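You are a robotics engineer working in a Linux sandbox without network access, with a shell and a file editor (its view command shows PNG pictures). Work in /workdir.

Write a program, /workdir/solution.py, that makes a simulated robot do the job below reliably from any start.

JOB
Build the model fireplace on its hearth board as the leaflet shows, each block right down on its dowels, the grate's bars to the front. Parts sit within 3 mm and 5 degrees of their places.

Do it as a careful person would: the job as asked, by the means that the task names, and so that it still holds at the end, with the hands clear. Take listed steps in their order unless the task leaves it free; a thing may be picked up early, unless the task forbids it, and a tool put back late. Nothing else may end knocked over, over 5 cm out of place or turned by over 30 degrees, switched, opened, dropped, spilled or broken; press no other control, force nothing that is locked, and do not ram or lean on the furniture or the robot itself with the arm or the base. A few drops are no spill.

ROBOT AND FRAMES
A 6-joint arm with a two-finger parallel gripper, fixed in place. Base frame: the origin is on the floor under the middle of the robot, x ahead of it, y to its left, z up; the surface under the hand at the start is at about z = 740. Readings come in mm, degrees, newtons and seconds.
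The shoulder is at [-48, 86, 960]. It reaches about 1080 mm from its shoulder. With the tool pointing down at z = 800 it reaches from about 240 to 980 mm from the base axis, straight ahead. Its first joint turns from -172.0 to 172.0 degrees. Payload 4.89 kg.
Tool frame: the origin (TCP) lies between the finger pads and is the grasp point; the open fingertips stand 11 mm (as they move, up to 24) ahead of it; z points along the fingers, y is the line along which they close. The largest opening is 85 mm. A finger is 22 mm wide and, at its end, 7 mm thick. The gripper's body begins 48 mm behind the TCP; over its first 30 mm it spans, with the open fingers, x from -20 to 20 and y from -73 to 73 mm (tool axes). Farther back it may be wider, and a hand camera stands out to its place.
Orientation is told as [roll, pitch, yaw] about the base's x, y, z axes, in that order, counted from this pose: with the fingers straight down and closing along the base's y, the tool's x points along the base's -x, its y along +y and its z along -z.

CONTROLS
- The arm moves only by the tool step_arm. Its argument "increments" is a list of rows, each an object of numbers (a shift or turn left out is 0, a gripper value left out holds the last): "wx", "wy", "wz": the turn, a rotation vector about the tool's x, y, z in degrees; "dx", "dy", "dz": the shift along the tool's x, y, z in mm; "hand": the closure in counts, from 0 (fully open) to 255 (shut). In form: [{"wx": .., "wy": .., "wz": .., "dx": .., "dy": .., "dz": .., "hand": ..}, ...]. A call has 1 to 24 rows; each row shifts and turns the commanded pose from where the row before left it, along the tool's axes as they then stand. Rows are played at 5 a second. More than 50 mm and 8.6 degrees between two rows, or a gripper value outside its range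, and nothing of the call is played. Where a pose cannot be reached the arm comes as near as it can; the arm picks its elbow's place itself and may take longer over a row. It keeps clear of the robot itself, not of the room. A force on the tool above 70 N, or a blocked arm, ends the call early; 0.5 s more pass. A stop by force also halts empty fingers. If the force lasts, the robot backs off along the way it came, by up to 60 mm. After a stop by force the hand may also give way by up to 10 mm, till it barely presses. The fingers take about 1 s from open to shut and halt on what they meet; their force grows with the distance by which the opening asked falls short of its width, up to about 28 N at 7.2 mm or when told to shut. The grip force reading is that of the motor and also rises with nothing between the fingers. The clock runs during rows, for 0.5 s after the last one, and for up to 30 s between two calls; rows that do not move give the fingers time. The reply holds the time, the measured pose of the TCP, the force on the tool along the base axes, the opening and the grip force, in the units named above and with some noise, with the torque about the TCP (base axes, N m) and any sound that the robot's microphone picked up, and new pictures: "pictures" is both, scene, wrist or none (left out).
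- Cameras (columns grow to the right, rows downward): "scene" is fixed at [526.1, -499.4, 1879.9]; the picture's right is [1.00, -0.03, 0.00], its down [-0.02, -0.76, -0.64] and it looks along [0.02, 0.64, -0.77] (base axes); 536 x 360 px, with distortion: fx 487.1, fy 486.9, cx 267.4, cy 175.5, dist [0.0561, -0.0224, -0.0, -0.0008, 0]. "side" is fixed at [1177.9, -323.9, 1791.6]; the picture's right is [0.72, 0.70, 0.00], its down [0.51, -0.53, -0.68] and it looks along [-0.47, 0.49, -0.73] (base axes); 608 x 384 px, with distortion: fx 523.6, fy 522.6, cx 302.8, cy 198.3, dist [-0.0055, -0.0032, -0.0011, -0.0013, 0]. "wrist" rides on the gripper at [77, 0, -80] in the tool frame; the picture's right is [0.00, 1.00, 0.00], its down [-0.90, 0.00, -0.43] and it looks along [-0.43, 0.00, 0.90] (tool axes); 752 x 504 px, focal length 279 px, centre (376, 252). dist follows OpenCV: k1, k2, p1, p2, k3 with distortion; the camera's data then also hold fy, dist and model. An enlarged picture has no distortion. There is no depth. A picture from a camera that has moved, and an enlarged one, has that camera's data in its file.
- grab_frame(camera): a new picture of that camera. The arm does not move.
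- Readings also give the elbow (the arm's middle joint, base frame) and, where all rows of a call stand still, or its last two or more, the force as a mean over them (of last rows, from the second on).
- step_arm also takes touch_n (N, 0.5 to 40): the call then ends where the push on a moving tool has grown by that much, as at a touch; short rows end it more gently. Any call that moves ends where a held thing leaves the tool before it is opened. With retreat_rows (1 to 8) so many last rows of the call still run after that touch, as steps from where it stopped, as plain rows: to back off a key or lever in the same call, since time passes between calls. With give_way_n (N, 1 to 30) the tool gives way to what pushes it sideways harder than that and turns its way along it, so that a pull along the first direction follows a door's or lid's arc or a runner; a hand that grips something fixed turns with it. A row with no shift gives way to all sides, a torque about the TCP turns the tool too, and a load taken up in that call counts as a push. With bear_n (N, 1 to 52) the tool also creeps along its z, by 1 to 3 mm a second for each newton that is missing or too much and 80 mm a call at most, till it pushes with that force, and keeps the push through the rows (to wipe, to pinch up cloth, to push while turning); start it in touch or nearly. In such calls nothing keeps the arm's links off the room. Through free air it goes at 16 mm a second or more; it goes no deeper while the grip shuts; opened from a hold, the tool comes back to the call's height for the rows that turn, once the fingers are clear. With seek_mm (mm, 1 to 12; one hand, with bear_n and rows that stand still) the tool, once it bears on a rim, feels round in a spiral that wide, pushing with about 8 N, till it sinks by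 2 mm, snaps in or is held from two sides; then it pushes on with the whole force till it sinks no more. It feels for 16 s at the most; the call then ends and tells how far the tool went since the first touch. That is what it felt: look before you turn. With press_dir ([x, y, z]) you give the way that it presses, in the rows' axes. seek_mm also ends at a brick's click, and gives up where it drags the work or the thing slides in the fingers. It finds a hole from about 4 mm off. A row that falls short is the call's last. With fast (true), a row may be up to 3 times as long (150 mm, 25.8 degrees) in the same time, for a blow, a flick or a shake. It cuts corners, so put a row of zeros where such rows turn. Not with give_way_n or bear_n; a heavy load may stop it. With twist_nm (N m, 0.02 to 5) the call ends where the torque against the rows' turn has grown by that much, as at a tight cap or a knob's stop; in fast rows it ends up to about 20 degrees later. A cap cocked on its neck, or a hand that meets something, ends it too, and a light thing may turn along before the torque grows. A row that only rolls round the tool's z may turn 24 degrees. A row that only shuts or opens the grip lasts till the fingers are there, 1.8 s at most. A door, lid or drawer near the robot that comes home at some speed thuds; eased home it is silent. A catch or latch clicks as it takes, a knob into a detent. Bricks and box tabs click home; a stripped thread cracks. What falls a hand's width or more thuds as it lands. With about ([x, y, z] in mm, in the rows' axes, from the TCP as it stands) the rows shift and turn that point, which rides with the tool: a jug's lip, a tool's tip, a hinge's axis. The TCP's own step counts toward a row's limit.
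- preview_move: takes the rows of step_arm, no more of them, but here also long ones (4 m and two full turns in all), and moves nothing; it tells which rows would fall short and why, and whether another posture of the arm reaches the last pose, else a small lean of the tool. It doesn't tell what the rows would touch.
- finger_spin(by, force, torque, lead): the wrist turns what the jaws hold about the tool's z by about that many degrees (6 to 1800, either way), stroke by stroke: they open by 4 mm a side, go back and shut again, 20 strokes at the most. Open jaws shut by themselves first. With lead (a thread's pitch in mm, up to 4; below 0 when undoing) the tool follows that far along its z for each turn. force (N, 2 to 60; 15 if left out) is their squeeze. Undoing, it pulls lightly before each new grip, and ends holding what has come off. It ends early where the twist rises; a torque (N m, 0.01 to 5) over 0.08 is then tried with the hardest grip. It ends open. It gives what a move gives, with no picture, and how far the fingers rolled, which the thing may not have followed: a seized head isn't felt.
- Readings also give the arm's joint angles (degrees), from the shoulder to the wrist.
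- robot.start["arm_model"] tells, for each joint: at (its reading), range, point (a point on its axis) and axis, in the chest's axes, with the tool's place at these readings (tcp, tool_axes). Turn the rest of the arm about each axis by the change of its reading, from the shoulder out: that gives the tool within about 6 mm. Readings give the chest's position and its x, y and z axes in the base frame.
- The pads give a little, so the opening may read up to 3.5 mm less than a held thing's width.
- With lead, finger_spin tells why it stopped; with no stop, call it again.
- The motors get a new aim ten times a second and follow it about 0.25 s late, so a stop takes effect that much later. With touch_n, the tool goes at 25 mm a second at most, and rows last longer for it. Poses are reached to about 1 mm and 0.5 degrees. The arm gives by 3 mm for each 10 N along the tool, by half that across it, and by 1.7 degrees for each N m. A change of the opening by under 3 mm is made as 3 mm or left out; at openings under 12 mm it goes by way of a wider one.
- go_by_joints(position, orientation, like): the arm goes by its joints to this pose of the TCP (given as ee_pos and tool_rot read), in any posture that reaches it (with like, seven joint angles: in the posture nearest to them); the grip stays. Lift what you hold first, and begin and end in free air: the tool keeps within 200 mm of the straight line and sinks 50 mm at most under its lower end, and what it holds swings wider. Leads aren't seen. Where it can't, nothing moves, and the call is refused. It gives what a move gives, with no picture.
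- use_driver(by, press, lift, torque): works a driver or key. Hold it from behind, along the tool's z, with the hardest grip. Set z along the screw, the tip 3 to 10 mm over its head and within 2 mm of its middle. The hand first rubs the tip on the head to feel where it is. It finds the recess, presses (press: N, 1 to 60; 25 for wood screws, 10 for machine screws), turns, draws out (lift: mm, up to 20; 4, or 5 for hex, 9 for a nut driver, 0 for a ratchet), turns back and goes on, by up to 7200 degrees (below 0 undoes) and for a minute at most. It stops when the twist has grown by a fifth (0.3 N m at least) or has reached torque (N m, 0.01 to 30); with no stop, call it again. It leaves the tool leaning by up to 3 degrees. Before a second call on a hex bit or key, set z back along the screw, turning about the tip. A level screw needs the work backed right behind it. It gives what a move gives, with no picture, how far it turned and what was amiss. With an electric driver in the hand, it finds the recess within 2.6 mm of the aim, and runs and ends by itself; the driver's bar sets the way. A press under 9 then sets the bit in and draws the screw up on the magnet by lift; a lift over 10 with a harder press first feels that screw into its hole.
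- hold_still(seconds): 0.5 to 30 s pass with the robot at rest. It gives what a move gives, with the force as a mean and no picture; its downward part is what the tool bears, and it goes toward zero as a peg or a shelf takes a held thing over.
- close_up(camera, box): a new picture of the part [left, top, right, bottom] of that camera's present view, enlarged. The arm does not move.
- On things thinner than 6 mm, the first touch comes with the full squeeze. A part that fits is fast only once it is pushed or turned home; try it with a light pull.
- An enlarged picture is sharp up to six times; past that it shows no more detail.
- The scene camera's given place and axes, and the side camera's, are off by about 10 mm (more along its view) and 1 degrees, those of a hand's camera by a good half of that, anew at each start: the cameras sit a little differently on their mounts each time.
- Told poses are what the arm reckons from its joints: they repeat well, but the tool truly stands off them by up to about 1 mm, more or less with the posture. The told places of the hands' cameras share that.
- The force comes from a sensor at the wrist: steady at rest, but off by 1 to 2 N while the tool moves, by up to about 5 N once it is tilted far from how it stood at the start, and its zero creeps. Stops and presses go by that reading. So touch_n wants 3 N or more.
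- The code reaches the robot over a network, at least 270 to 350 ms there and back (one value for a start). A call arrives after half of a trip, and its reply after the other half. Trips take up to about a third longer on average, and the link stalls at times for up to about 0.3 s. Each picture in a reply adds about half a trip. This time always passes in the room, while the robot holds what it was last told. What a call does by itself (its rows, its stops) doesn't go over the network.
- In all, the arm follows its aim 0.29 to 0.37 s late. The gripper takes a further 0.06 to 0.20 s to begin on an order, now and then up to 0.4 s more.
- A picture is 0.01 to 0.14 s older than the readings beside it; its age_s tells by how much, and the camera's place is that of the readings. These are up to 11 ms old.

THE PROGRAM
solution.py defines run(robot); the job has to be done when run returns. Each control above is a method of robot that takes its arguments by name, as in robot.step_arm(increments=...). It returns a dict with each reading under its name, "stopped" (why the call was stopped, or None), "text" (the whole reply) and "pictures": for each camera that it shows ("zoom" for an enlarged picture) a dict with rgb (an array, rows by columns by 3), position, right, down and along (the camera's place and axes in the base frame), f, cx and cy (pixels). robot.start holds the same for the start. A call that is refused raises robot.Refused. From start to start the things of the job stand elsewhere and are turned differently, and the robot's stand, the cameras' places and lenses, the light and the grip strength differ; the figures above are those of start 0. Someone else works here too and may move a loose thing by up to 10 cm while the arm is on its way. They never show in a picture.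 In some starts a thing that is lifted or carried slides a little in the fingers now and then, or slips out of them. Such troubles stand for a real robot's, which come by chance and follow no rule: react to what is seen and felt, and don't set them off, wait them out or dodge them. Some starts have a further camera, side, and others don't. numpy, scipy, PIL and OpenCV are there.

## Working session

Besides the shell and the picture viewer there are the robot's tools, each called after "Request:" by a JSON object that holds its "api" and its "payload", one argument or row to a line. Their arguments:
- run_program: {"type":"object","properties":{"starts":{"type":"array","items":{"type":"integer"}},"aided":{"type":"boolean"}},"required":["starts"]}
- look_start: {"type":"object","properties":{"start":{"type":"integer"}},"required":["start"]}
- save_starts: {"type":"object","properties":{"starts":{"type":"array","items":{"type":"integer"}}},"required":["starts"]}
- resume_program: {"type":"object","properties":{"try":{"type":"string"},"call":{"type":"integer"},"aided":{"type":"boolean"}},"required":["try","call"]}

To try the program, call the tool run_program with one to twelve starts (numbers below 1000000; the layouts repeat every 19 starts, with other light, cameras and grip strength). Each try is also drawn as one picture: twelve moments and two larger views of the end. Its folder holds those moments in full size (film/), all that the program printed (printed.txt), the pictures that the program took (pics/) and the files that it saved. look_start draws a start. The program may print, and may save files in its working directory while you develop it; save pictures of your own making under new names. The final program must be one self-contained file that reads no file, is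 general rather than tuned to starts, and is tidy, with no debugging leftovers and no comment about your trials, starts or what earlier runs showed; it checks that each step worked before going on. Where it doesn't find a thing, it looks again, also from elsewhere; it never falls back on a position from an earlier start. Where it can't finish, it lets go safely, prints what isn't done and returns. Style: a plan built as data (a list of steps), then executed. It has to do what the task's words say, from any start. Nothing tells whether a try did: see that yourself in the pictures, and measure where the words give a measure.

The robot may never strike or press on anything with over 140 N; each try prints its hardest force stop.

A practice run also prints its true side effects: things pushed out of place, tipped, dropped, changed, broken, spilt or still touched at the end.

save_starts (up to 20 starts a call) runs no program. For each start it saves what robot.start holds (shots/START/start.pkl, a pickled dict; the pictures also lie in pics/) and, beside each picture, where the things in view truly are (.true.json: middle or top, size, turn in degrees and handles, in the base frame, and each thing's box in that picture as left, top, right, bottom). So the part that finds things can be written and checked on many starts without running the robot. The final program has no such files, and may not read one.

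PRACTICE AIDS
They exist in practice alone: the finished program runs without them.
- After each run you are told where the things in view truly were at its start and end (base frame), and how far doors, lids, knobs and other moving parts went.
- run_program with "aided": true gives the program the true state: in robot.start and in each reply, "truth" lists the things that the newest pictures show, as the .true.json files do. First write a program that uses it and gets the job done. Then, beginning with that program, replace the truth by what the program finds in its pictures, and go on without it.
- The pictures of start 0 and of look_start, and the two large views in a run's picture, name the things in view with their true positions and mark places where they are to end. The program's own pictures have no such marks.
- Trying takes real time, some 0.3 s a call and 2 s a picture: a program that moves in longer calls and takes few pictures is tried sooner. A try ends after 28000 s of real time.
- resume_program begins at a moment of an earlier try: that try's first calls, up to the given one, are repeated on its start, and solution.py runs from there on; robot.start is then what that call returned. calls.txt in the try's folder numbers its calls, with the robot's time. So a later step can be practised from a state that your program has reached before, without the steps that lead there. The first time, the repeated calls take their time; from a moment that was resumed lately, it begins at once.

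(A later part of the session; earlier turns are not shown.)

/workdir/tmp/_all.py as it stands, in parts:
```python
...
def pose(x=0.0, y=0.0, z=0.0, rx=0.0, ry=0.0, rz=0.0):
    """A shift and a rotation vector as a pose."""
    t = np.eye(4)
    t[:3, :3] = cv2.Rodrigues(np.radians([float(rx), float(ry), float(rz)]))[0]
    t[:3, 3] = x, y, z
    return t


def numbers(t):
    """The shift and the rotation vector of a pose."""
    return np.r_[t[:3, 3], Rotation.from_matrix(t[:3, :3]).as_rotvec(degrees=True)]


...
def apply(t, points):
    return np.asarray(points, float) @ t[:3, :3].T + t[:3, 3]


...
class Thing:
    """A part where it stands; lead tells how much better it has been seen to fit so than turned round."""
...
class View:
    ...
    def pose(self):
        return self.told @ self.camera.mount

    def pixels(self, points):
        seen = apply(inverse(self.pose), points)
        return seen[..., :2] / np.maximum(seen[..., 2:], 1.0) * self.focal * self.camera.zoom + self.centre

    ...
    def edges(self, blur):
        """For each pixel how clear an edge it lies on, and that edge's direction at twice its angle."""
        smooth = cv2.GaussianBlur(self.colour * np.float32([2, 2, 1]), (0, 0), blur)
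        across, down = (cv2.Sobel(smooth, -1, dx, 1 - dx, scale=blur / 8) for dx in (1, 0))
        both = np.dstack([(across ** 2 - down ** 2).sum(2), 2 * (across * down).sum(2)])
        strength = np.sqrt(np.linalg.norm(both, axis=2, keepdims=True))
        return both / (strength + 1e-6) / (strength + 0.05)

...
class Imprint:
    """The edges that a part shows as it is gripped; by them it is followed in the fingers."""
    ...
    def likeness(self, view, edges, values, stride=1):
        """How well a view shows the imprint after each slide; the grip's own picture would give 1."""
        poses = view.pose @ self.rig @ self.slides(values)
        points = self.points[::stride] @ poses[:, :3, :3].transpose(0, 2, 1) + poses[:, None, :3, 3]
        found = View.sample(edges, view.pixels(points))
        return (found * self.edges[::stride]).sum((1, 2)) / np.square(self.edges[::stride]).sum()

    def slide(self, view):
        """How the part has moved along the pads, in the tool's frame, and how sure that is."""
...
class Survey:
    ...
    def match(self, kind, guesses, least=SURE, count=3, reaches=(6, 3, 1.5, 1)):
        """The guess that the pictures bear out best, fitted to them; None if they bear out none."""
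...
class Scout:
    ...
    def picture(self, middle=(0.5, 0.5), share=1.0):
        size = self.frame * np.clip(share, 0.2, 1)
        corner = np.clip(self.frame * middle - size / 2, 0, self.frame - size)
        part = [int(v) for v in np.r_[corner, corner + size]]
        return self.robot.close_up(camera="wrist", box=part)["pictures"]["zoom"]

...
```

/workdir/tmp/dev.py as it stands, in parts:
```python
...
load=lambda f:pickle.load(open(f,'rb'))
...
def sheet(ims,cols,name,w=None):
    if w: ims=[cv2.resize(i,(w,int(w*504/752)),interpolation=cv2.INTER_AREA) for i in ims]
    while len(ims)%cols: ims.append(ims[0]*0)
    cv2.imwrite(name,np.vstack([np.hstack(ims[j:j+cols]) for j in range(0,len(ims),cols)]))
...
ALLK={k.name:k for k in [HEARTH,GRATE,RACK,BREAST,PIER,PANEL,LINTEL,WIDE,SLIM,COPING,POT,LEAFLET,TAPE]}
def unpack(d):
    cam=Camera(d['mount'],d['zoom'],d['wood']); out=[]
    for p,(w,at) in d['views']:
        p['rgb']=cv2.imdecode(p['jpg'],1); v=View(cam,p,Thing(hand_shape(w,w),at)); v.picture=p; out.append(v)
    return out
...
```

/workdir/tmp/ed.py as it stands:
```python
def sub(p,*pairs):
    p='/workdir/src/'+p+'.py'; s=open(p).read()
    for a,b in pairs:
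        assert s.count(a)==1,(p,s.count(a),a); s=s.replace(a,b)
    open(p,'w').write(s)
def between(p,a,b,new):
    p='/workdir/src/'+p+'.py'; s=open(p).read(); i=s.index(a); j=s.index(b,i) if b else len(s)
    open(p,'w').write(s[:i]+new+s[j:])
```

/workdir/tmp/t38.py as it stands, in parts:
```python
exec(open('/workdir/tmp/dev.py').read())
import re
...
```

```bash
cd /workdir && sed -n '/== wall panel/,/== lintel/p' runs/026_start38/log.txt | cut -c1-170; echo; sed -n '/== wall panel/,/== lintel/p' runs/026_start52/log.txt | grep -v settle | cut -c1-170; echo; sed -n '/== wall panel/,/TROUBLE/p' runs/026_start40/log.txt | cut -c1-170 | head -40
```

```text
 87 c245 == wall panel 1.00 [180.0, -0.0, 0.0, -48.0, -0.0, 75.7, 134.2, 113.5, 0.0, 0.0, 10.0] 
 88 c248 lookout    75.00 [75.0] 
 89 c251 pre        0.93 [0.0, -0.2, 0.0, 0.0, 0.0, 0.3, 20.0] true-est(tool) [-0.6, -0.2, -0.6] yaw -0 tilt 0
 90 c255 grip       0.10 [0.4, -0.1, 0.1, -0.1, -0.1, -0.2] 
 91 c256 gripped    0.00 [] true-est(tool) [0.1, 0.3, -0.7] yaw -0 tilt 0
 92 c259 held       0.65 [0.0, 0.0, 0.0, 0.0, 0.0, 0.0] true-est(tool) [0.1, 0.8, 0.0] yaw 0 tilt 0
 93 c260 hearth     0.48 [0.3, -0.0, 0.0, 0.0, 0.0, 0.1] true-est(tool) [0.1, -0.6, -0.3] yaw 0 tilt 0
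 94 c263 settle     0.60 [-0.7, -0.3, 0.4, -0.0, 0.1, 0.1] 
 95 c264 settle     0.67 [-0.7, -0.3, -0.0, 0.1, 0.1, 0.1] 
 96 c265 settle     0.64 [0.3, 0.6, -0.2, 0.1, 0.1, 0.1] 
 97 c266 settle     0.64 [0.3, 0.6, -0.2, 0.1, 0.1, 0.1] 
 98 c267 settle     0.51 [-0.6, -0.1, -0.6, 0.1, 0.1, 0.1] 
 99 c268 settle     0.51 [-0.6, -0.1, -0.6, 0.1, 0.1, 0.1] 
100 c270 push       3.00 [73.6, 0.0, 1.6] 
101 c273 push       4.00 [12.7, 0.0, 1.6] 
102 c274 held       0.73 [-4.2, 0.0, 0.9, 0.0, 0.8, 0.0] true-est(tool) [4.1, 0.1, -1.1] yaw 0 tilt 0
103 c276 settle     0.96 [0.5, 0.4, -0.3, 0.1, 0.3, -0.1] 
104 c277 settle     0.59 [0.0, 0.2, -0.2, -0.0, 0.4, -0.1] 
105 c278 settle     0.17 [-0.4, 0.1, -0.1, -0.0, 0.4, -0.1] 
106 c279 push       3.00 [6.5, 0.0, 0.2] 
107 c280 push       12.00 [5.7, 0.0, 0.2] 
108 c282 push       20.00 [-0.9, 0.0, 0.2] 
109 c283 held       0.61 [0.0, 0.0, 0.0, 0.0, 0.0, 0.0] true-est(tool) [-0.3, 0.6, -1.2] yaw 0 tilt 0
110 c286 placed     0.96 [-0.0, 0.3, 0.0, 0.0, 0.0, -0.2, 20.0] true-est(tool) [2.8, 0.2, -0.6] yaw 0 tilt 0
111 c296 press      20.00 [0.3, 0.4] 
112 c296 == lintel  1.00 [0.0, -0.0, 0.0, 0.0, 0.0, 23.4, 29.1, 29.1, 0.0, 0.0, 10.0] 

 98 c277 == wall panel 1.00 [-180.0, -0.0, 0.0, -48.0, -0.0, 75.7, 43.0, 113.5, 0.0, 0.0, 10.0] 
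 99 c279 lookout    174.00 [174.0] 
100 c279 TROUBLE something has been moved 0.00 [] 
101 c296 survey     4.00 [9.4, 5.6, 8.0, 7.7, 8.2, 8.1] 
102 c300 fallen lintel 0.25 [0.7, 0.0, 9.9, -1.3] true-est(tool) [334.7, -132.9, -113.4] yaw -80 tilt 0
103 c300 fallen chimney pot 0.18 [0.0, -0.7, 4.4, 8.9] true-est(tool) [569.0, 94.8, -231.4] yaw 33 tilt 0
104 c302 fallen lintel 0.68 [6.6, -0.0, -0.0, 10.0] true-est(tool) [-0.0, -1.1, 0.4] yaw -0 tilt 0
105 c302 fallen chimney pot 0.15 [1.4, -8.2, 2.7, 5.1] true-est(tool) [196.1, -306.4, -29.7] yaw -83 tilt 0
106 c311 fallen chimney pot 0.82 [8.3, -0.0, -0.0, 10.0] true-est(tool) [-0.3, 1.1, 0.9] yaw -36 tilt 0
107 c311 survey     6.00 [9.4, 5.6, 8.0, 7.7, 8.2, 8.1, 6.7, 7.9] 
108 c311 == wall panel 1.00 [180.0, -0.0, 0.0, -48.0, 0.0, 75.7, 43.0, 113.5, 0.0, 0.0, 10.0] 
109 c314 lookout    222.00 [222.0] 
110 c317 pre        0.86 [-0.6, -0.9, 0.0, 0.0, 0.0, -0.1, 20.0] true-est(tool) [0.1, 0.1, -0.1] yaw 0 tilt 0
111 c320 grip       0.00 [-0.2, 0.6, -0.3, 0.1, -0.0, 0.1] 
112 c321 gripped    0.00 [] true-est(tool) [-0.2, 0.9, 0.1] yaw 0 tilt 1
113 c324 held       0.69 [-7.2, 0.0, 6.6, 0.0, 3.4, 0.0] true-est(tool) [4.2, 0.5, -3.6] yaw 0 tilt 0
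114 c325 hearth     0.64 [-0.3, 0.1, 0.0, 0.0, 0.0, 0.1] true-est(tool) [-1.5, 0.9, 0.1] yaw 0 tilt 0
116 c329 push       3.00 [77.9, 0.0, 1.6] 
117 c330 held       0.83 [0.0, 0.0, 0.0, 0.0, 0.0, 0.0] true-est(tool) [-0.3, 0.4, 0.1] yaw 0 tilt 3
119 c334 push       3.00 [77.0, -0.5, 1.6] 
120 c335 held       0.82 [0.4, 0.0, -0.1, 0.0, 1.7, 0.0] true-est(tool) [-1.7, 0.4, 1.5] yaw 0 tilt 0
126 c343 push       3.00 [77.2, 0.5, 1.6] 
127 c344 held       0.83 [0.0, 0.0, 0.0, 0.0, 0.0, 0.0] true-est(tool) [-1.2, 0.1, 0.6] yaw 0 tilt 2
130 c349 push       3.00 [77.4, -1.0, 1.6] 
131 c350 held       0.82 [0.0, 0.0, 0.0, 0.0, 0.0, 0.0] true-est(tool) [-0.5, 0.6, 0.3] yaw 0 tilt 0
135 c356 push       3.00 [77.2, 1.0, 1.6] 
136 c357 held       0.79 [-0.0, 0.0, 0.4, 0.0, 1.8, 0.0] true-est(tool) [-1.2, 0.3, 1.2] yaw 0 tilt 0
143 c367 push       3.00 [73.5, -1.5, 1.6] 
144 c370 push       4.00 [12.9, -1.5, 1.6] 
145 c371 held       0.88 [0.0, 0.0, 0.0, 0.0, 0.0, 0.0] true-est(tool) [-0.5, 0.2, -0.3] yaw 0 tilt 2
152 c379 push       3.00 [6.6, 0.0, 0.2] 
153 c380 push       12.00 [6.2, 0.0, 0.2] 
154 c381 held       0.83 [-0.0, 0.0, -0.1, 0.0, 2.0, 0.0] true-est(tool) [-1.7, -0.2, 2.0] yaw 0 tilt 0
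161 c390 push       3.00 [6.8, 0.0, 1.2] 
162 c391 push       12.00 [0.2, 0.0, 1.2] 
163 c392 held       0.66 [0.3, 0.0, -0.6, 0.0, 2.8, 0.0] true-est(tool) [-1.3, 0.1, 1.3] yaw 0 tilt 0
164 c395 placed     0.92 [0.0, -1.0, 0.0, 0.0, 0.0, 0.1, 20.0] true-est(tool) [-0.5, -0.2, -0.1] yaw 0 tilt 0
165 c406 press      20.00 [-0.4, -0.2] 
166 c406 == lintel  1.00 [0.0, 20.0, 0.0, -7.0, -0.0, 25.1, 35.1, 30.0, 0.0, 0.0, 10.0] 

 97 c242 == wall panel 1.00 [0.0, -0.0, 0.0, 48.0, 0.0, 75.7, 43.0, 113.5, 0.0, 0.0, 10.0] 
 98 c244 lookout    0.00 [] 
 99 c247 pre        0.81 [-0.2, -0.2, 0.0, 0.0, 0.0, 0.3, 20.0] true-est(tool) [0.3, -0.7, -0.4] yaw 0 tilt 0
100 c250 grip       0.00 [-0.5, -0.6, 0.3, -0.0, 0.2, -0.3] 
101 c251 gripped    0.00 [] true-est(tool) [1.0, -0.3, -0.2] yaw -0 tilt 1
102 c254 held       0.74 [0.0, 0.0, 0.0, 0.0, 0.0, 0.0] true-est(tool) [0.2, -0.8, -0.8] yaw -0 tilt 0
103 c255 hearth     0.83 [0.4, -0.1, 0.0, 0.0, 0.0, 0.0] true-est(tool) [0.5, -1.4, -0.1] yaw -0 tilt 0
104 c258 settle     0.66 [-0.5, 0.4, 0.6, 0.0, 0.2, 0.3] 
105 c259 settle     0.48 [0.2, -0.3, 0.1, 0.0, 0.2, 0.3] 
106 c260 settle     0.98 [-0.3, 0.7, 0.2, 0.0, 0.2, 0.3] 
107 c261 settle     0.86 [-0.3, -1.1, 0.6, 0.0, 0.2, 0.3] 
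108 c262 settle     0.74 [-1.0, -0.1, 0.1, 0.0, 0.2, 0.3] 
109 c263 settle     0.62 [0.4, -0.2, 0.4, 0.0, 0.2, 0.3] 
110 c265 push       3.00 [73.4, 0.0, 1.6] 
111 c268 push       4.00 [13.2, 0.0, 1.6] 
112 c269 held       0.84 [0.0, 0.0, 0.0, 0.0, 0.0, 0.0] true-est(tool) [-0.0, 0.3, -0.1] yaw 0 tilt 0
113 c271 settle     0.79 [-0.3, 0.2, -0.1, 0.0, -0.4, -0.2] 
114 c272 settle     0.73 [-0.2, 0.1, -0.0, 0.0, -0.4, -0.2] 
115 c273 settle     0.65 [1.3, 0.0, -0.2, 0.0, -0.5, -0.2] 
116 c274 settle     0.65 [1.3, 0.0, -0.2, 0.0, -0.5, -0.2] 
117 c275 settle     0.65 [0.6, 0.8, -0.4, 0.0, -0.4, -0.2] 
118 c276 settle     0.75 [-0.2, -0.1, 0.4, 0.0, -0.4, -0.2] 
119 c278 push       3.00 [2.8, 0.0, 0.2] 
120 c279 push       12.00 [0.0, 0.0, 0.2] 
121 c280 held       0.64 [11.1, 0.0, -13.6, 0.0, -13.0, 0.0] true-est(tool) [-4.0, 0.4, 3.2] yaw -0 tilt 0
122 c282 TROUBLE stopped in row 6: the force on the tool changed by as much as was asked; the commanded pose now lies on the row's line, as far along as the tool got 0.00
131 c321 == wall panel 1.00 [-0.0, -0.0, 0.0, 48.0, -0.0, 75.7, 43.0, 113.5, 0.0, 0.0, 10.0] 
132 c324 lookout    418.00 [418.0] 
133 c327 pre        0.85 [-0.4, -0.1, 0.0, 0.0, 0.0, -0.2, 20.0] true-est(tool) [-0.0, -0.4, -0.4] yaw 0 tilt 0
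134 c330 grip       0.00 [-0.7, -0.2, -0.2, 0.1, -0.3, -0.2] 
135 c331 gripped    0.00 [] true-est(tool) [-0.6, -0.3, -0.3] yaw 0 tilt 0
136 c334 held       0.69 [0.0, 0.0, 0.0, 0.0, 0.0, 0.0] true-est(tool) [-1.1, 0.3, 0.7] yaw -0 tilt 0
137 c335 hearth     0.61 [0.2, -0.1, 0.0, 0.0, 0.0, 0.1] true-est(tool) [0.4, -1.6, -0.1] yaw -0 tilt 0
138 c338 settle     0.34 [0.3, 0.3, 0.2, 0.1, -0.0, 0.0] 
139 c339 push       3.00 [77.6, 0.0, 1.6] 
140 c340 held       0.86 [0.0, 0.0, 0.0, 0.0, 0.0, 0.0] true-est(tool) [-1.2, -0.2, 0.2] yaw -0 tilt 0
141 c343 settle     0.20 [-0.2, 0.2, -0.0, 0.1, -0.0, 0.0] 
142 c344 push       3.00 [77.6, -0.5, 1.6] 
143 c345 held       0.85 [0.0, 0.0, 0.0, 0.0, 0.0, 0.0] true-est(tool) [-0.6, 0.6, 0.2] yaw -0 tilt 0
144 c348 settle     0.79 [0.0, 0.9, 0.3, 0.1, -0.0, 0.0] 
```

```bash
cd /workdir && cat tmp/dev.py; cat tmp/t47.py
```

```text
import pickle,sys,glob,json,time
_src=''.join(open(f).read() for f in sorted(glob.glob('/workdir/src/[0-9]*.py')))
exec(compile(_src,'/workdir/tmp/_all.py','exec')); open('/workdir/tmp/_all.py','w').write(_src)
np.set_printoptions(precision=2,suppress=True,linewidth=170)
load=lambda f:pickle.load(open(f,'rb'))
KINDS={'hearth board':HEARTH,'log rack':RACK,'brick pier':PIER,'fire grate':GRATE,'chimney breast':BREAST,'brick wall panel':PANEL,'brick lintel':LINTEL,'wide chimney block':WIDE,'slim chimney block':SLIM,'chimney coping':COPING,'chimney pot':POT,'leaflet':LEAFLET}
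def true_things(T):
    out=[]
    for t in T:
        if t['name'] in KINDS:
            p=pose(*t['centre'][:2],740,rz=t['yaw'])
            if t['name']=='chimney breast': p=p@pose(y=6.5)
            out.append(Thing(KINDS[t['name']],p))
    return out
def overlay(rgb,view,thing,others=[],wire=False):
    im=np.ascontiguousarray(rgb[...,::-1]).copy(); S=lambda q:tuple((q*16).astype(int))
    if wire:
        for s in thing.kind.solids:
            cv2.polylines(im,[(cv2.convexHull(view.pixels(apply(thing.pose,s.points)).astype('f4'))*16).astype(int)],True,(255,255,0),1,cv2.LINE_AA,4)
    for o in outlines([view],thing,others,0.8):
        for q,f in zip(view.pixels(apply(thing.pose,o.points)),o.found): cv2.circle(im,S(q),24,(0,255,0) if f else (0,0,255),-1,cv2.LINE_AA,4)
    return im
def sheet(ims,cols,name,w=None):
    if w: ims=[cv2.resize(i,(w,int(w*504/752)),interpolation=cv2.INTER_AREA) for i in ims]
    while len(ims)%cols: ims.append(ims[0]*0)
    cv2.imwrite(name,np.vstack([np.hstack(ims[j:j+cols]) for j in range(0,len(ims),cols)]))
def camof(s):
    m,z,w=load('/workdir/tmp/cams.pkl')[s]; return Camera(m,z,w)
def wire(im,view,thing,k=1,off=(0,0),col=(255,255,0)):
    for s in thing.kind.solids:
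        cv2.polylines(im,[(cv2.convexHull(((view.pixels(apply(thing.pose,s.points))-off+.5)*k-.5).astype('f4'))*16).astype(int)],True,col,1,cv2.LINE_AA,4)
    return im
def crop(p,view,thing,size=500,pad=1.3,draw=True,gamma=0.7):
    px=view.pixels(thing.points); c=(px.min(0)+px.max(0))/2; r=np.ptp(px,axis=0).max()/2*pad; k=size/(2*r); off=c-r
    im=cv2.warpAffine(np.ascontiguousarray(p['rgb'][...,::-1]),np.array([[k,0,(-off[0]+.5)*k-.5],[0,k,(-off[1]+.5)*k-.5]]),(size,size),flags=cv2.INTER_CUBIC)
    im=(255*(im/255)**gamma).astype('u1')
    return wire(im,view,thing,k,off) if draw else im
ALLK={k.name:k for k in [HEARTH,GRATE,RACK,BREAST,PIER,PANEL,LINTEL,WIDE,SLIM,COPING,POT,LEAFLET,TAPE]}
def unpack(d):
    cam=Camera(d['mount'],d['zoom'],d['wood']); out=[]
    for p,(w,at) in d['views']:
        p['rgb']=cv2.imdecode(p['jpg'],1); v=View(cam,p,Thing(hand_shape(w,w),at)); v.picture=p; out.append(v)
    return out
_KIN=[]
def noted_room(d):
    if not _KIN: _KIN.append(Kinematics(load('/workdir/shots/0/start.pkl')))
    room=Room(_KIN[0])
    for n,p,size in d['things']:
        if n=='table': room.table,room.walls=[Thing(k,p) for k in furniture(*size[:2])]
        elif n=='hearth board': room.hearth=Thing(hearth_with([s for s in PLAN if s.name in d['done']]),p)
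        elif n in("leaflet","glue bottle","tape roll"): room.fixtures.append(Thing(ALLK[n],p))
        elif n in ALLK: room.loose.append(Thing(ALLK[n],p))
    if d['clutter']: room.fixtures.append(Thing(Kind('clutter',(0,0,0),[Solid('stone',o,f) for o,f in d['clutter']],margin=2.0),np.eye(4)))
    return room
def noted(f):
    """view, thing, others, dict from a note file"""
    d=load(f); v=unpack(d)[0]; room=noted_room(d); d['picture']=v.picture
    thing=Thing(room.hearth.kind if d['kind']=='hearth board' else ALLK[d['kind']],d['pose'])
    return v,thing,[t for t in room.things() if not(t.kind.name==thing.kind.name and apart(t.pose,thing.pose)[0]<12)],d
def cropfit(p,view,thing,others,size=500,pad=1.3,gamma=0.7,reach=0.8):
    px=view.pixels(thing.points); c=(px.min(0)+px.max(0))/2; r=np.ptp(px,axis=0).max()/2*pad; k=size/(2*r); off=c-r
    im=crop(p,view,thing,size,pad,False,gamma)
    for o in outlines([view],thing,others,reach):
        q=view.pixels(apply(thing.pose,o.points)); e=np.abs(((q-o.marks)*o.normals).sum(1))
        for a,m,f,ee in zip(q,o.marks,o.found,e):
            good=f and ee<max(1.2,0.6*reach*view.scale(thing.middle))
            cv2.circle(im,tuple((((a-off+.5)*k-.5)*16).astype(int)),28,(0,255,0) if good else (0,255,255) if f else (0,0,255),-1,cv2.LINE_AA,4)
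    return im
def note(*a): pass
def note_sure(t,s): t.sure=s
exec(open('/workdir/tmp/rooms.py').read())
ims=[]
for f in sys.argv[1:]:
    v,t,o,d=noted(glob.glob(f'/workdir/runs/{f}_*.pkl')[0])
    im=np.ascontiguousarray(d['picture']['rgb'][...,::-1]); im=(255*(im/255)**0.7).astype('u1')
    for ol in outlines([v],t,o,1.5):
        for q,fo in zip(v.pixels(apply(t.pose,ol.points)),ol.found): cv2.circle(im,tuple((q*16).astype(int)),32,(0,255,0) if fo else (0,0,255),-1,cv2.LINE_AA,4)
    wire(im,v,v.hand,col=(255,128,0)); cv2.putText(im,f,(5,20),0,0.7,(0,255,255),2); ims.append(im)
sheet(ims,3,'/workdir/tmp/o.png',620)
```

```bash
cd /workdir
cat > tmp/t50.py <<'EOF'
exec(open('/workdir/tmp/dev.py').read())
ims=[]
for run,g,h in [('026_start38',91,102),('026_start52',112,113),('026_start40',101,121)]:
    dg=load(glob.glob(f'runs/{run}/n{g:03d}_*.pkl')[0]); dh=load(glob.glob(f'runs/{run}/n{h:03d}_*.pkl')[0])
    vg=unpack(dg)[0]; vh=unpack(dh)[0]; part=Thing(ALLK[dg['kind']],dg['pose'])
    imp=Imprint(vg,part); s,sure=imp.slide(vh); print(numbers(s),sure,len(imp.points),imp.likeness(vh,vh.edges(1.5),np.zeros((1,3))))
    for v,ss in ((vg,[np.eye(4)]),(vh,[np.eye(4),s])):
        im=(255*(v.picture['rgb'][...,::-1]/255)**.8).astype('u1').copy()
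        for q,col in zip(ss,[(0,255,0),(0,0,255)]):
            for p in v.pixels(apply(v.pose@imp.rig@q,imp.points)): cv2.circle(im,tuple((p*16).astype(int)),20,col,-1,cv2.LINE_AA,4)
        ims.append(im)
sheet(ims,2,'tmp/o.png',752)
EOF
python3 tmp/t50.py
```

```text
[-4.39  0.    0.92  0.    0.8   0.  ] 0.7322235 164 [0.67]
[-7.91  0.    6.6   0.    3.45  0.  ] 0.6883612 68 [0.62]
[ 13.82   0.   -13.25   0.   -13.     0.  ] 0.6378797 61 [0.52]
```

View /workdir/tmp/o.png

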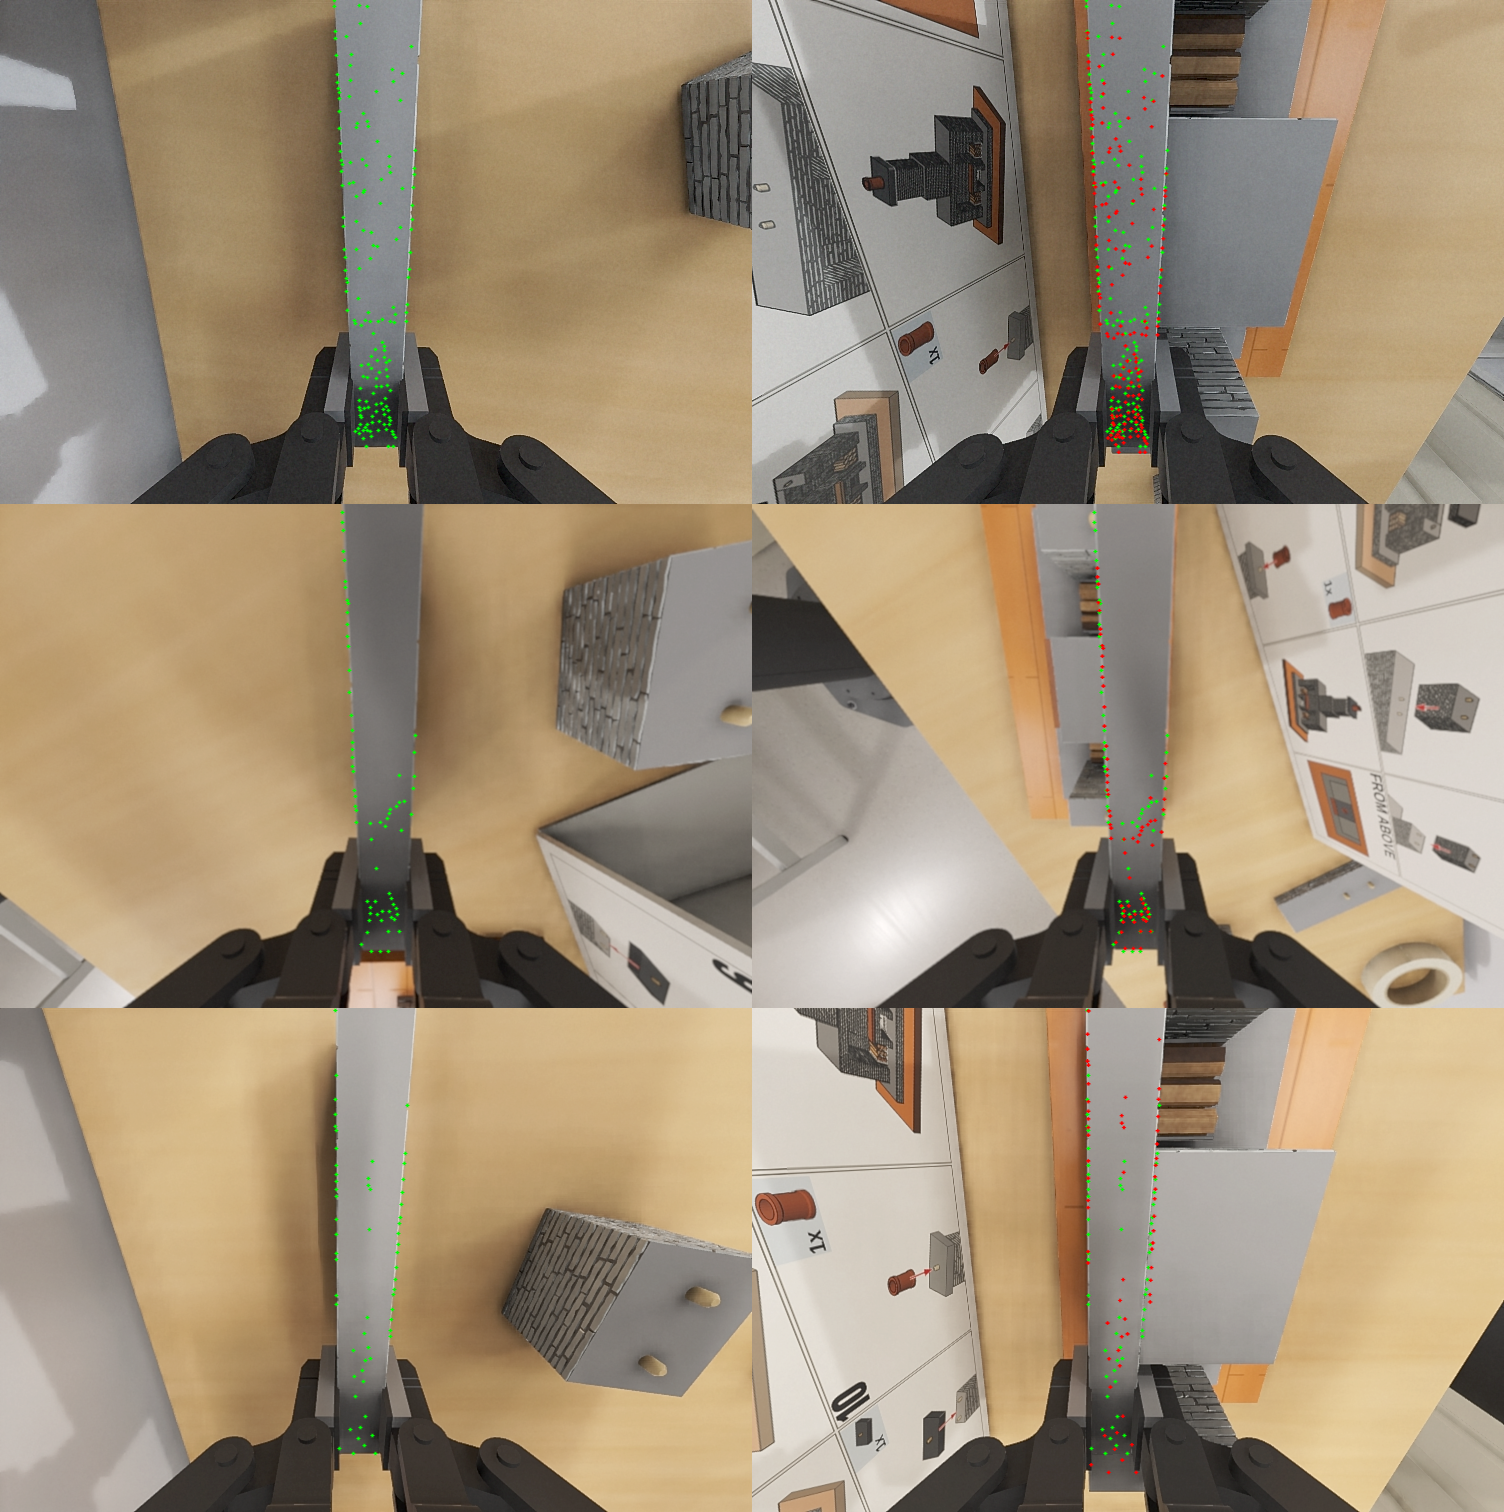

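```bash
cd /workdir && cat > tmp/t51.py <<'EOF'
import re,glob,sys,numpy as np,collections
S=collections.defaultdict(list)
for d in sorted(glob.glob('runs/02[126]_*')+glob.glob('runs/019_*')):
    key=None
    for l in open(d+'/log.txt'):
        m=re.match(r'\s*(\d+) c(\d+) (.*?) +(-?[\d.]+) (\[.*?\])(.*)',l)
        if not m: continue
        n,c,tag,val,vec,tr=m.groups(); vec=eval(vec)
        if tag.startswith('=='):
            name=tag[3:].replace('left ','').replace('right ','')
            key=name
            if 'panel' in name:
                facing=np.cos(np.radians(vec[0])); key=name+(' far-end' if facing*vec[3]>0 else ' near-end')+' %d'%abs(vec[3])
            if len(vec)>8 and vec[-1]<9.9: key+=' lying'
        if tag=='held' and tr:
            e=[float(x) for x in re.findall(r'-?[\d.]+',tr.replace('true-est',''))]
            S[key].append((np.hypot(e[0],e[2]),d[5:],n,any(vec)))
for k,v in sorted(S.items()):
    e=np.array([x[0] for x in v]); print(k.ljust(30),len(e),'med %.1f'%np.median(e),'>2: %d'%(e>2).sum(),[(x[1],x[2],round(float(x[0]),1),x[3]) for x in v if x[0]>2.5][:6])
EOF
python3 tmp/t51.py | cut -c1-330
```

```text
chimney breast                 58 med 0.5 >2: 0 []
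chimney pot                    56 med 0.6 >2: 0 []
coping                         55 med 0.6 >2: 0 []
grate                          32 med 0.7 >2: 0 []
lintel                         64 med 0.6 >2: 0 []
log rack                       64 med 0.7 >2: 0 []
pier                           116 med 0.6 >2: 1 []
pier lying                     4 med 0.8 >2: 0 []
slim chimney block             54 med 0.6 >2: 0 []
wall panel far-end 48          142 med 0.6 >2: 10 [('026_start38', '102', 4.2, True), ('026_start40', '121', 5.1, True), ('026_start52', '113', 5.5, True), ('026_start52', '154', 2.6, True)]
wide chimney block             53 med 0.6 >2: 0 []
wide chimney block lying       5 med 0.8 >2: 1 [('021_start20', '113', 6.1, False)]
```

```bash
cd /workdir && cat > tmp/t52.py <<'EOF'
exec(open('/workdir/tmp/dev.py').read())
import re,os
cases=[]
for d in sorted(glob.glob('runs/02[126]_*')+glob.glob('runs/019_*')+glob.glob('runs/01[4-8]_*')+sum([glob.glob('runs/'+a) for a in sys.argv[1:]],[])):
    if not os.path.exists(d+'/log.txt'): continue
    g=None
    for l in open(d+'/log.txt'):
        m=re.match(r'\s*(\d+) c(\d+) (.*?) +(-?[\d.]+) (\[.*?\])(.*)',l)
        if not m: continue
        n,c,tag,val,vec,tr=m.groups(); vec=eval(vec); n=int(n)
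        e=[float(x) for x in re.findall(r'-?[\d.]+',tr.replace('true-est',''))]
        if tag.startswith('=='): name=tag[3:]; grasp=vec
        if tag=='gripped': g=(n,e)
        if tag=='held' and tr and g: cases.append(dict(run=d,g=g[0],h=n,name=name,vec=vec,err=e,err0=g[1],grasp=grasp,sure=float(val)))
pickle.dump(cases,open('tmp/held.pkl','wb')); print(len(cases))
for c in cases:
    if max(map(abs,c['vec']))>1.2: print(c['run'][5:],c['h'],c['name'][:12],'pitch',c['grasp'][1],c['sure'],[c['vec'][k] for k in(0,2,4)],'err',[c['err'][k] for k in(0,2,4)])
EOF
python3 tmp/t52.py | cut -c1-130
```

```text
817
014_start0 44 chimney brea pitch -0.0 0.83 [0.0, 2.4, 0.8] err [0.0, -0.1, 1.0]
014_start0 47 chimney brea pitch -0.0 0.87 [0.2, 2.1, 0.6] err [-0.6, 0.2, 0.0]
014_start4 75 wall panel pitch -0.0 0.58 [1.3, -1.8, -2.1] err [-0.3, -0.5, 0.0]
014_start7 98 wide chimney pitch -0.0 0.74 [-0.0, -1.3, 0.2] err [0.4, -0.5, 0.0]
018_start2 8 chimney pot pitch 32.0 0.7 [0.2, 4.6, -1.8] err [0.9, -0.2, 2.0]
018_start6 17 chimney pot pitch 32.0 0.84 [0.0, 2.4, -0.1] err [-0.6, 0.2, 0.0]
018_start6 33 chimney pot pitch 32.0 0.77 [0.6, 2.5, 1.2] err [-0.5, -0.2, 0.0]
019_start10 147 wide chimney pitch 37.0 0.66 [-0.7, 1.5, 0.4] err [0.3, -1.6, 90.0]
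019_start10 218 chimney pot pitch -0.0 0.32 [1.5, -1.5, -0.1] err [-0.3, 0.8, 0.0]
021_start20 58 left pier pitch -0.0 0.63 [0.1, 6.5, -0.5] err [0.5, -0.5, 1.0]
021_start20 61 left pier pitch -0.0 0.57 [0.3, 6.3, -0.6] err [0.3, 0.2, 0.0]
021_start20 146 slim chimney pitch -0.0 0.76 [-0.1, 5.2, -0.1] err [0.5, 0.7, 0.0]
021_start20 151 slim chimney pitch -0.0 0.74 [-0.0, 5.1, -0.1] err [0.2, 0.5, 0.0]
021_start20 170 chimney pot pitch -0.0 0.42 [0.5, -1.7, 0.7] err [0.0, 0.6, 0.0]
021_start20 175 chimney pot pitch -0.0 0.41 [0.8, -2.1, 1.2] err [-0.0, 1.0, 0.0]
021_start24 101 wide chimney pitch -0.0 0.9 [0.2, -7.1, 2.6] err [0.7, 0.2, 2.0]
021_start24 105 wide chimney pitch -0.0 0.9 [0.0, -7.4, 3.3] err [0.8, 0.1, 0.0]
021_start24 142 chimney pot pitch -0.0 0.42 [0.0, -1.4, 0.2] err [-0.8, 0.5, 0.0]
021_start25 80 wall panel pitch -0.0 0.58 [-0.4, 2.7, 0.9] err [-0.4, -2.3, 0.0]
021_start34 110 slim chimney pitch -0.0 0.82 [-0.0, 3.6, -0.3] err [-0.5, 0.6, 1.0]
021_start34 114 slim chimney pitch -0.0 0.8 [0.0, 3.6, -0.2] err [-0.2, 0.0, 0.0]
021_start34 122 coping pitch -0.0 0.63 [-0.2, 1.4, 0.2] err [0.4, -0.6, 0.0]
021_start34 125 coping pitch -0.0 0.64 [-0.4, 1.7, -0.1] err [0.9, -0.4, 0.0]
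022_start19 121 wall panel pitch -0.0 0.85 [-0.6, 0.5, 2.9] err [0.0, -0.7, 2.0]
022_start19 123 wall panel pitch -0.0 0.81 [-3.7, 2.5, 4.4] err [2.1, -1.1, 1.0]
022_start19 125 wall panel pitch -0.0 0.83 [-0.6, 0.4, 3.2] err [-0.1, -0.9, 1.0]
022_start19 127 wall panel pitch -0.0 0.82 [-3.3, 2.5, 5.1] err [1.9, -1.0, 0.0]
022_start19 129 wall panel pitch -0.0 0.82 [-0.4, 1.8, 5.0] err [-1.0, -0.7, 1.0]
022_start19 131 wall panel pitch -0.0 0.82 [-2.6, 1.9, 5.2] err [0.8, -1.3, 2.0]
022_start19 133 wall panel pitch -0.0 0.79 [-0.8, 0.1, 4.2] err [-0.4, -1.0, 1.0]
022_start19 135 wall panel pitch -0.0 0.79 [-3.6, 2.6, 6.4] err [1.2, -0.7, 0.0]
022_start19 137 wall panel pitch -0.0 0.81 [-0.8, 0.6, 5.1] err [-1.1, -0.8, 1.0]
022_start19 139 wall panel pitch -0.0 0.91 [-0.9, 0.1, 5.2] err [-0.7, -0.2, 0.0]
022_start19 160 wall panel pitch -0.0 0.78 [-2.3, 2.8, 6.6] err [-0.5, 2.4, 0.0]
022_start21 123 wide chimney pitch -0.0 0.78 [0.1, -1.6, 0.2] err [0.4, -0.2, 0.0]
022_start26 18 left log rac pitch -0.0 0.7 [0.2, 2.1, -0.0] err [0.3, 0.0, 0.0]
022_start26 27 right log ra pitch -0.0 0.86 [0.1, 2.5, 0.2] err [-0.1, -0.2, 0.0]
022_start26 36 chimney brea pitch -0.0 0.88 [-0.1, 3.3, 0.8] err [-0.9, -0.4, 1.0]
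022_start26 39 chimney brea pitch -0.0 0.88 [-0.1, 3.3, 0.8] err [0.0, -0.3, 0.0]
022_start30 49 left pier pitch -0.0 0.58 [0.0, 3.9, -0.2] err [0.1, -0.4, 0.0]
022_start30 52 left pier pitch -0.0 0.59 [0.1, 3.9, -0.4] err [-0.1, 0.4, 0.0]
022_start33 94 wall panel pitch -0.0 0.58 [-1.4, -0.5, 1.3] err [0.9, 1.5, 0.0]
022_start33 104 lintel pitch 20.0 0.87 [2.2, 6.1, 1.6] err [0.7, -0.3, 2.0]
022_start37 78 wall panel pitch -0.0 0.66 [1.6, -2.1, -1.4] err [-0.4, 0.4, 0.0]
022_start41 142 slim chimney pitch -0.0 0.7 [-0.3, 9.1, 0.3] err [0.7, -0.3, 1.0]
022_start41 146 slim chimney pitch -0.0 0.72 [-0.2, 8.9, 0.2] err [0.6, 0.3, 0.0]
022_start41 149 slim chimney pitch -0.0 0.72 [-0.2, 8.9, 0.2] err [1.2, 0.1, 0.0]
022_start41 153 slim chimney pitch -0.0 0.7 [-0.2, 9.0, 0.3] err [0.6, 0.1, 0.0]
026_start38 20 grate pitch -0.0 0.47 [-0.2, 2.0, -0.4] err [0.2, -0.9, 0.0]
026_start38 102 wall panel pitch -0.0 0.73 [-4.2, 0.9, 0.8] err [4.1, -1.1, 0.0]
026_start38 185 coping pitch -0.0 0.54 [0.0, 3.3, -0.3] err [0.3, -1.6, 0.0]
026_start38 195 coping pitch -0.0 0.54 [-0.0, 3.2, -0.3] err [0.9, 0.1, 0.0]
026_start40 121 wall panel pitch -0.0 0.64 [11.1, -13.6, -13.0] err [-4.0, 3.2, 0.0]
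026_start43 108 wall panel pitch -0.0 0.72 [0.2, 1.5, 4.0] err [-1.7, 1.2, 0.0]
026_start43 183 coping pitch -0.0 0.55 [0.0, 6.1, 0.3] err [0.1, -1.0, 0.0]
026_start43 190 coping pitch -0.0 0.58 [-0.0, 6.3, 0.2] err [0.0, -0.4, 0.0]
026_start52 113 wall panel pitch -0.0 0.69 [-7.2, 6.6, 3.4] err [4.2, -3.6, 0.0]
026_start52 120 wall panel pitch -0.0 0.82 [0.4, -0.1, 1.7] err [-1.7, 1.5, 0.0]
026_start52 136 wall panel pitch -0.0 0.79 [-0.0, 0.4, 1.8] err [-1.2, 1.2, 0.0]
026_start52 154 wall panel pitch -0.0 0.83 [-0.0, -0.1, 2.0] err [-1.7, 2.0, 0.0]
026_start52 163 wall panel pitch -0.0 0.66 [0.3, -0.6, 2.8] err [-1.3, 1.3, 0.0]
026_start52 181 lintel pitch 20.0 0.8 [0.1, 0.4, -2.2] err [0.8, -0.2, 2.0]
```

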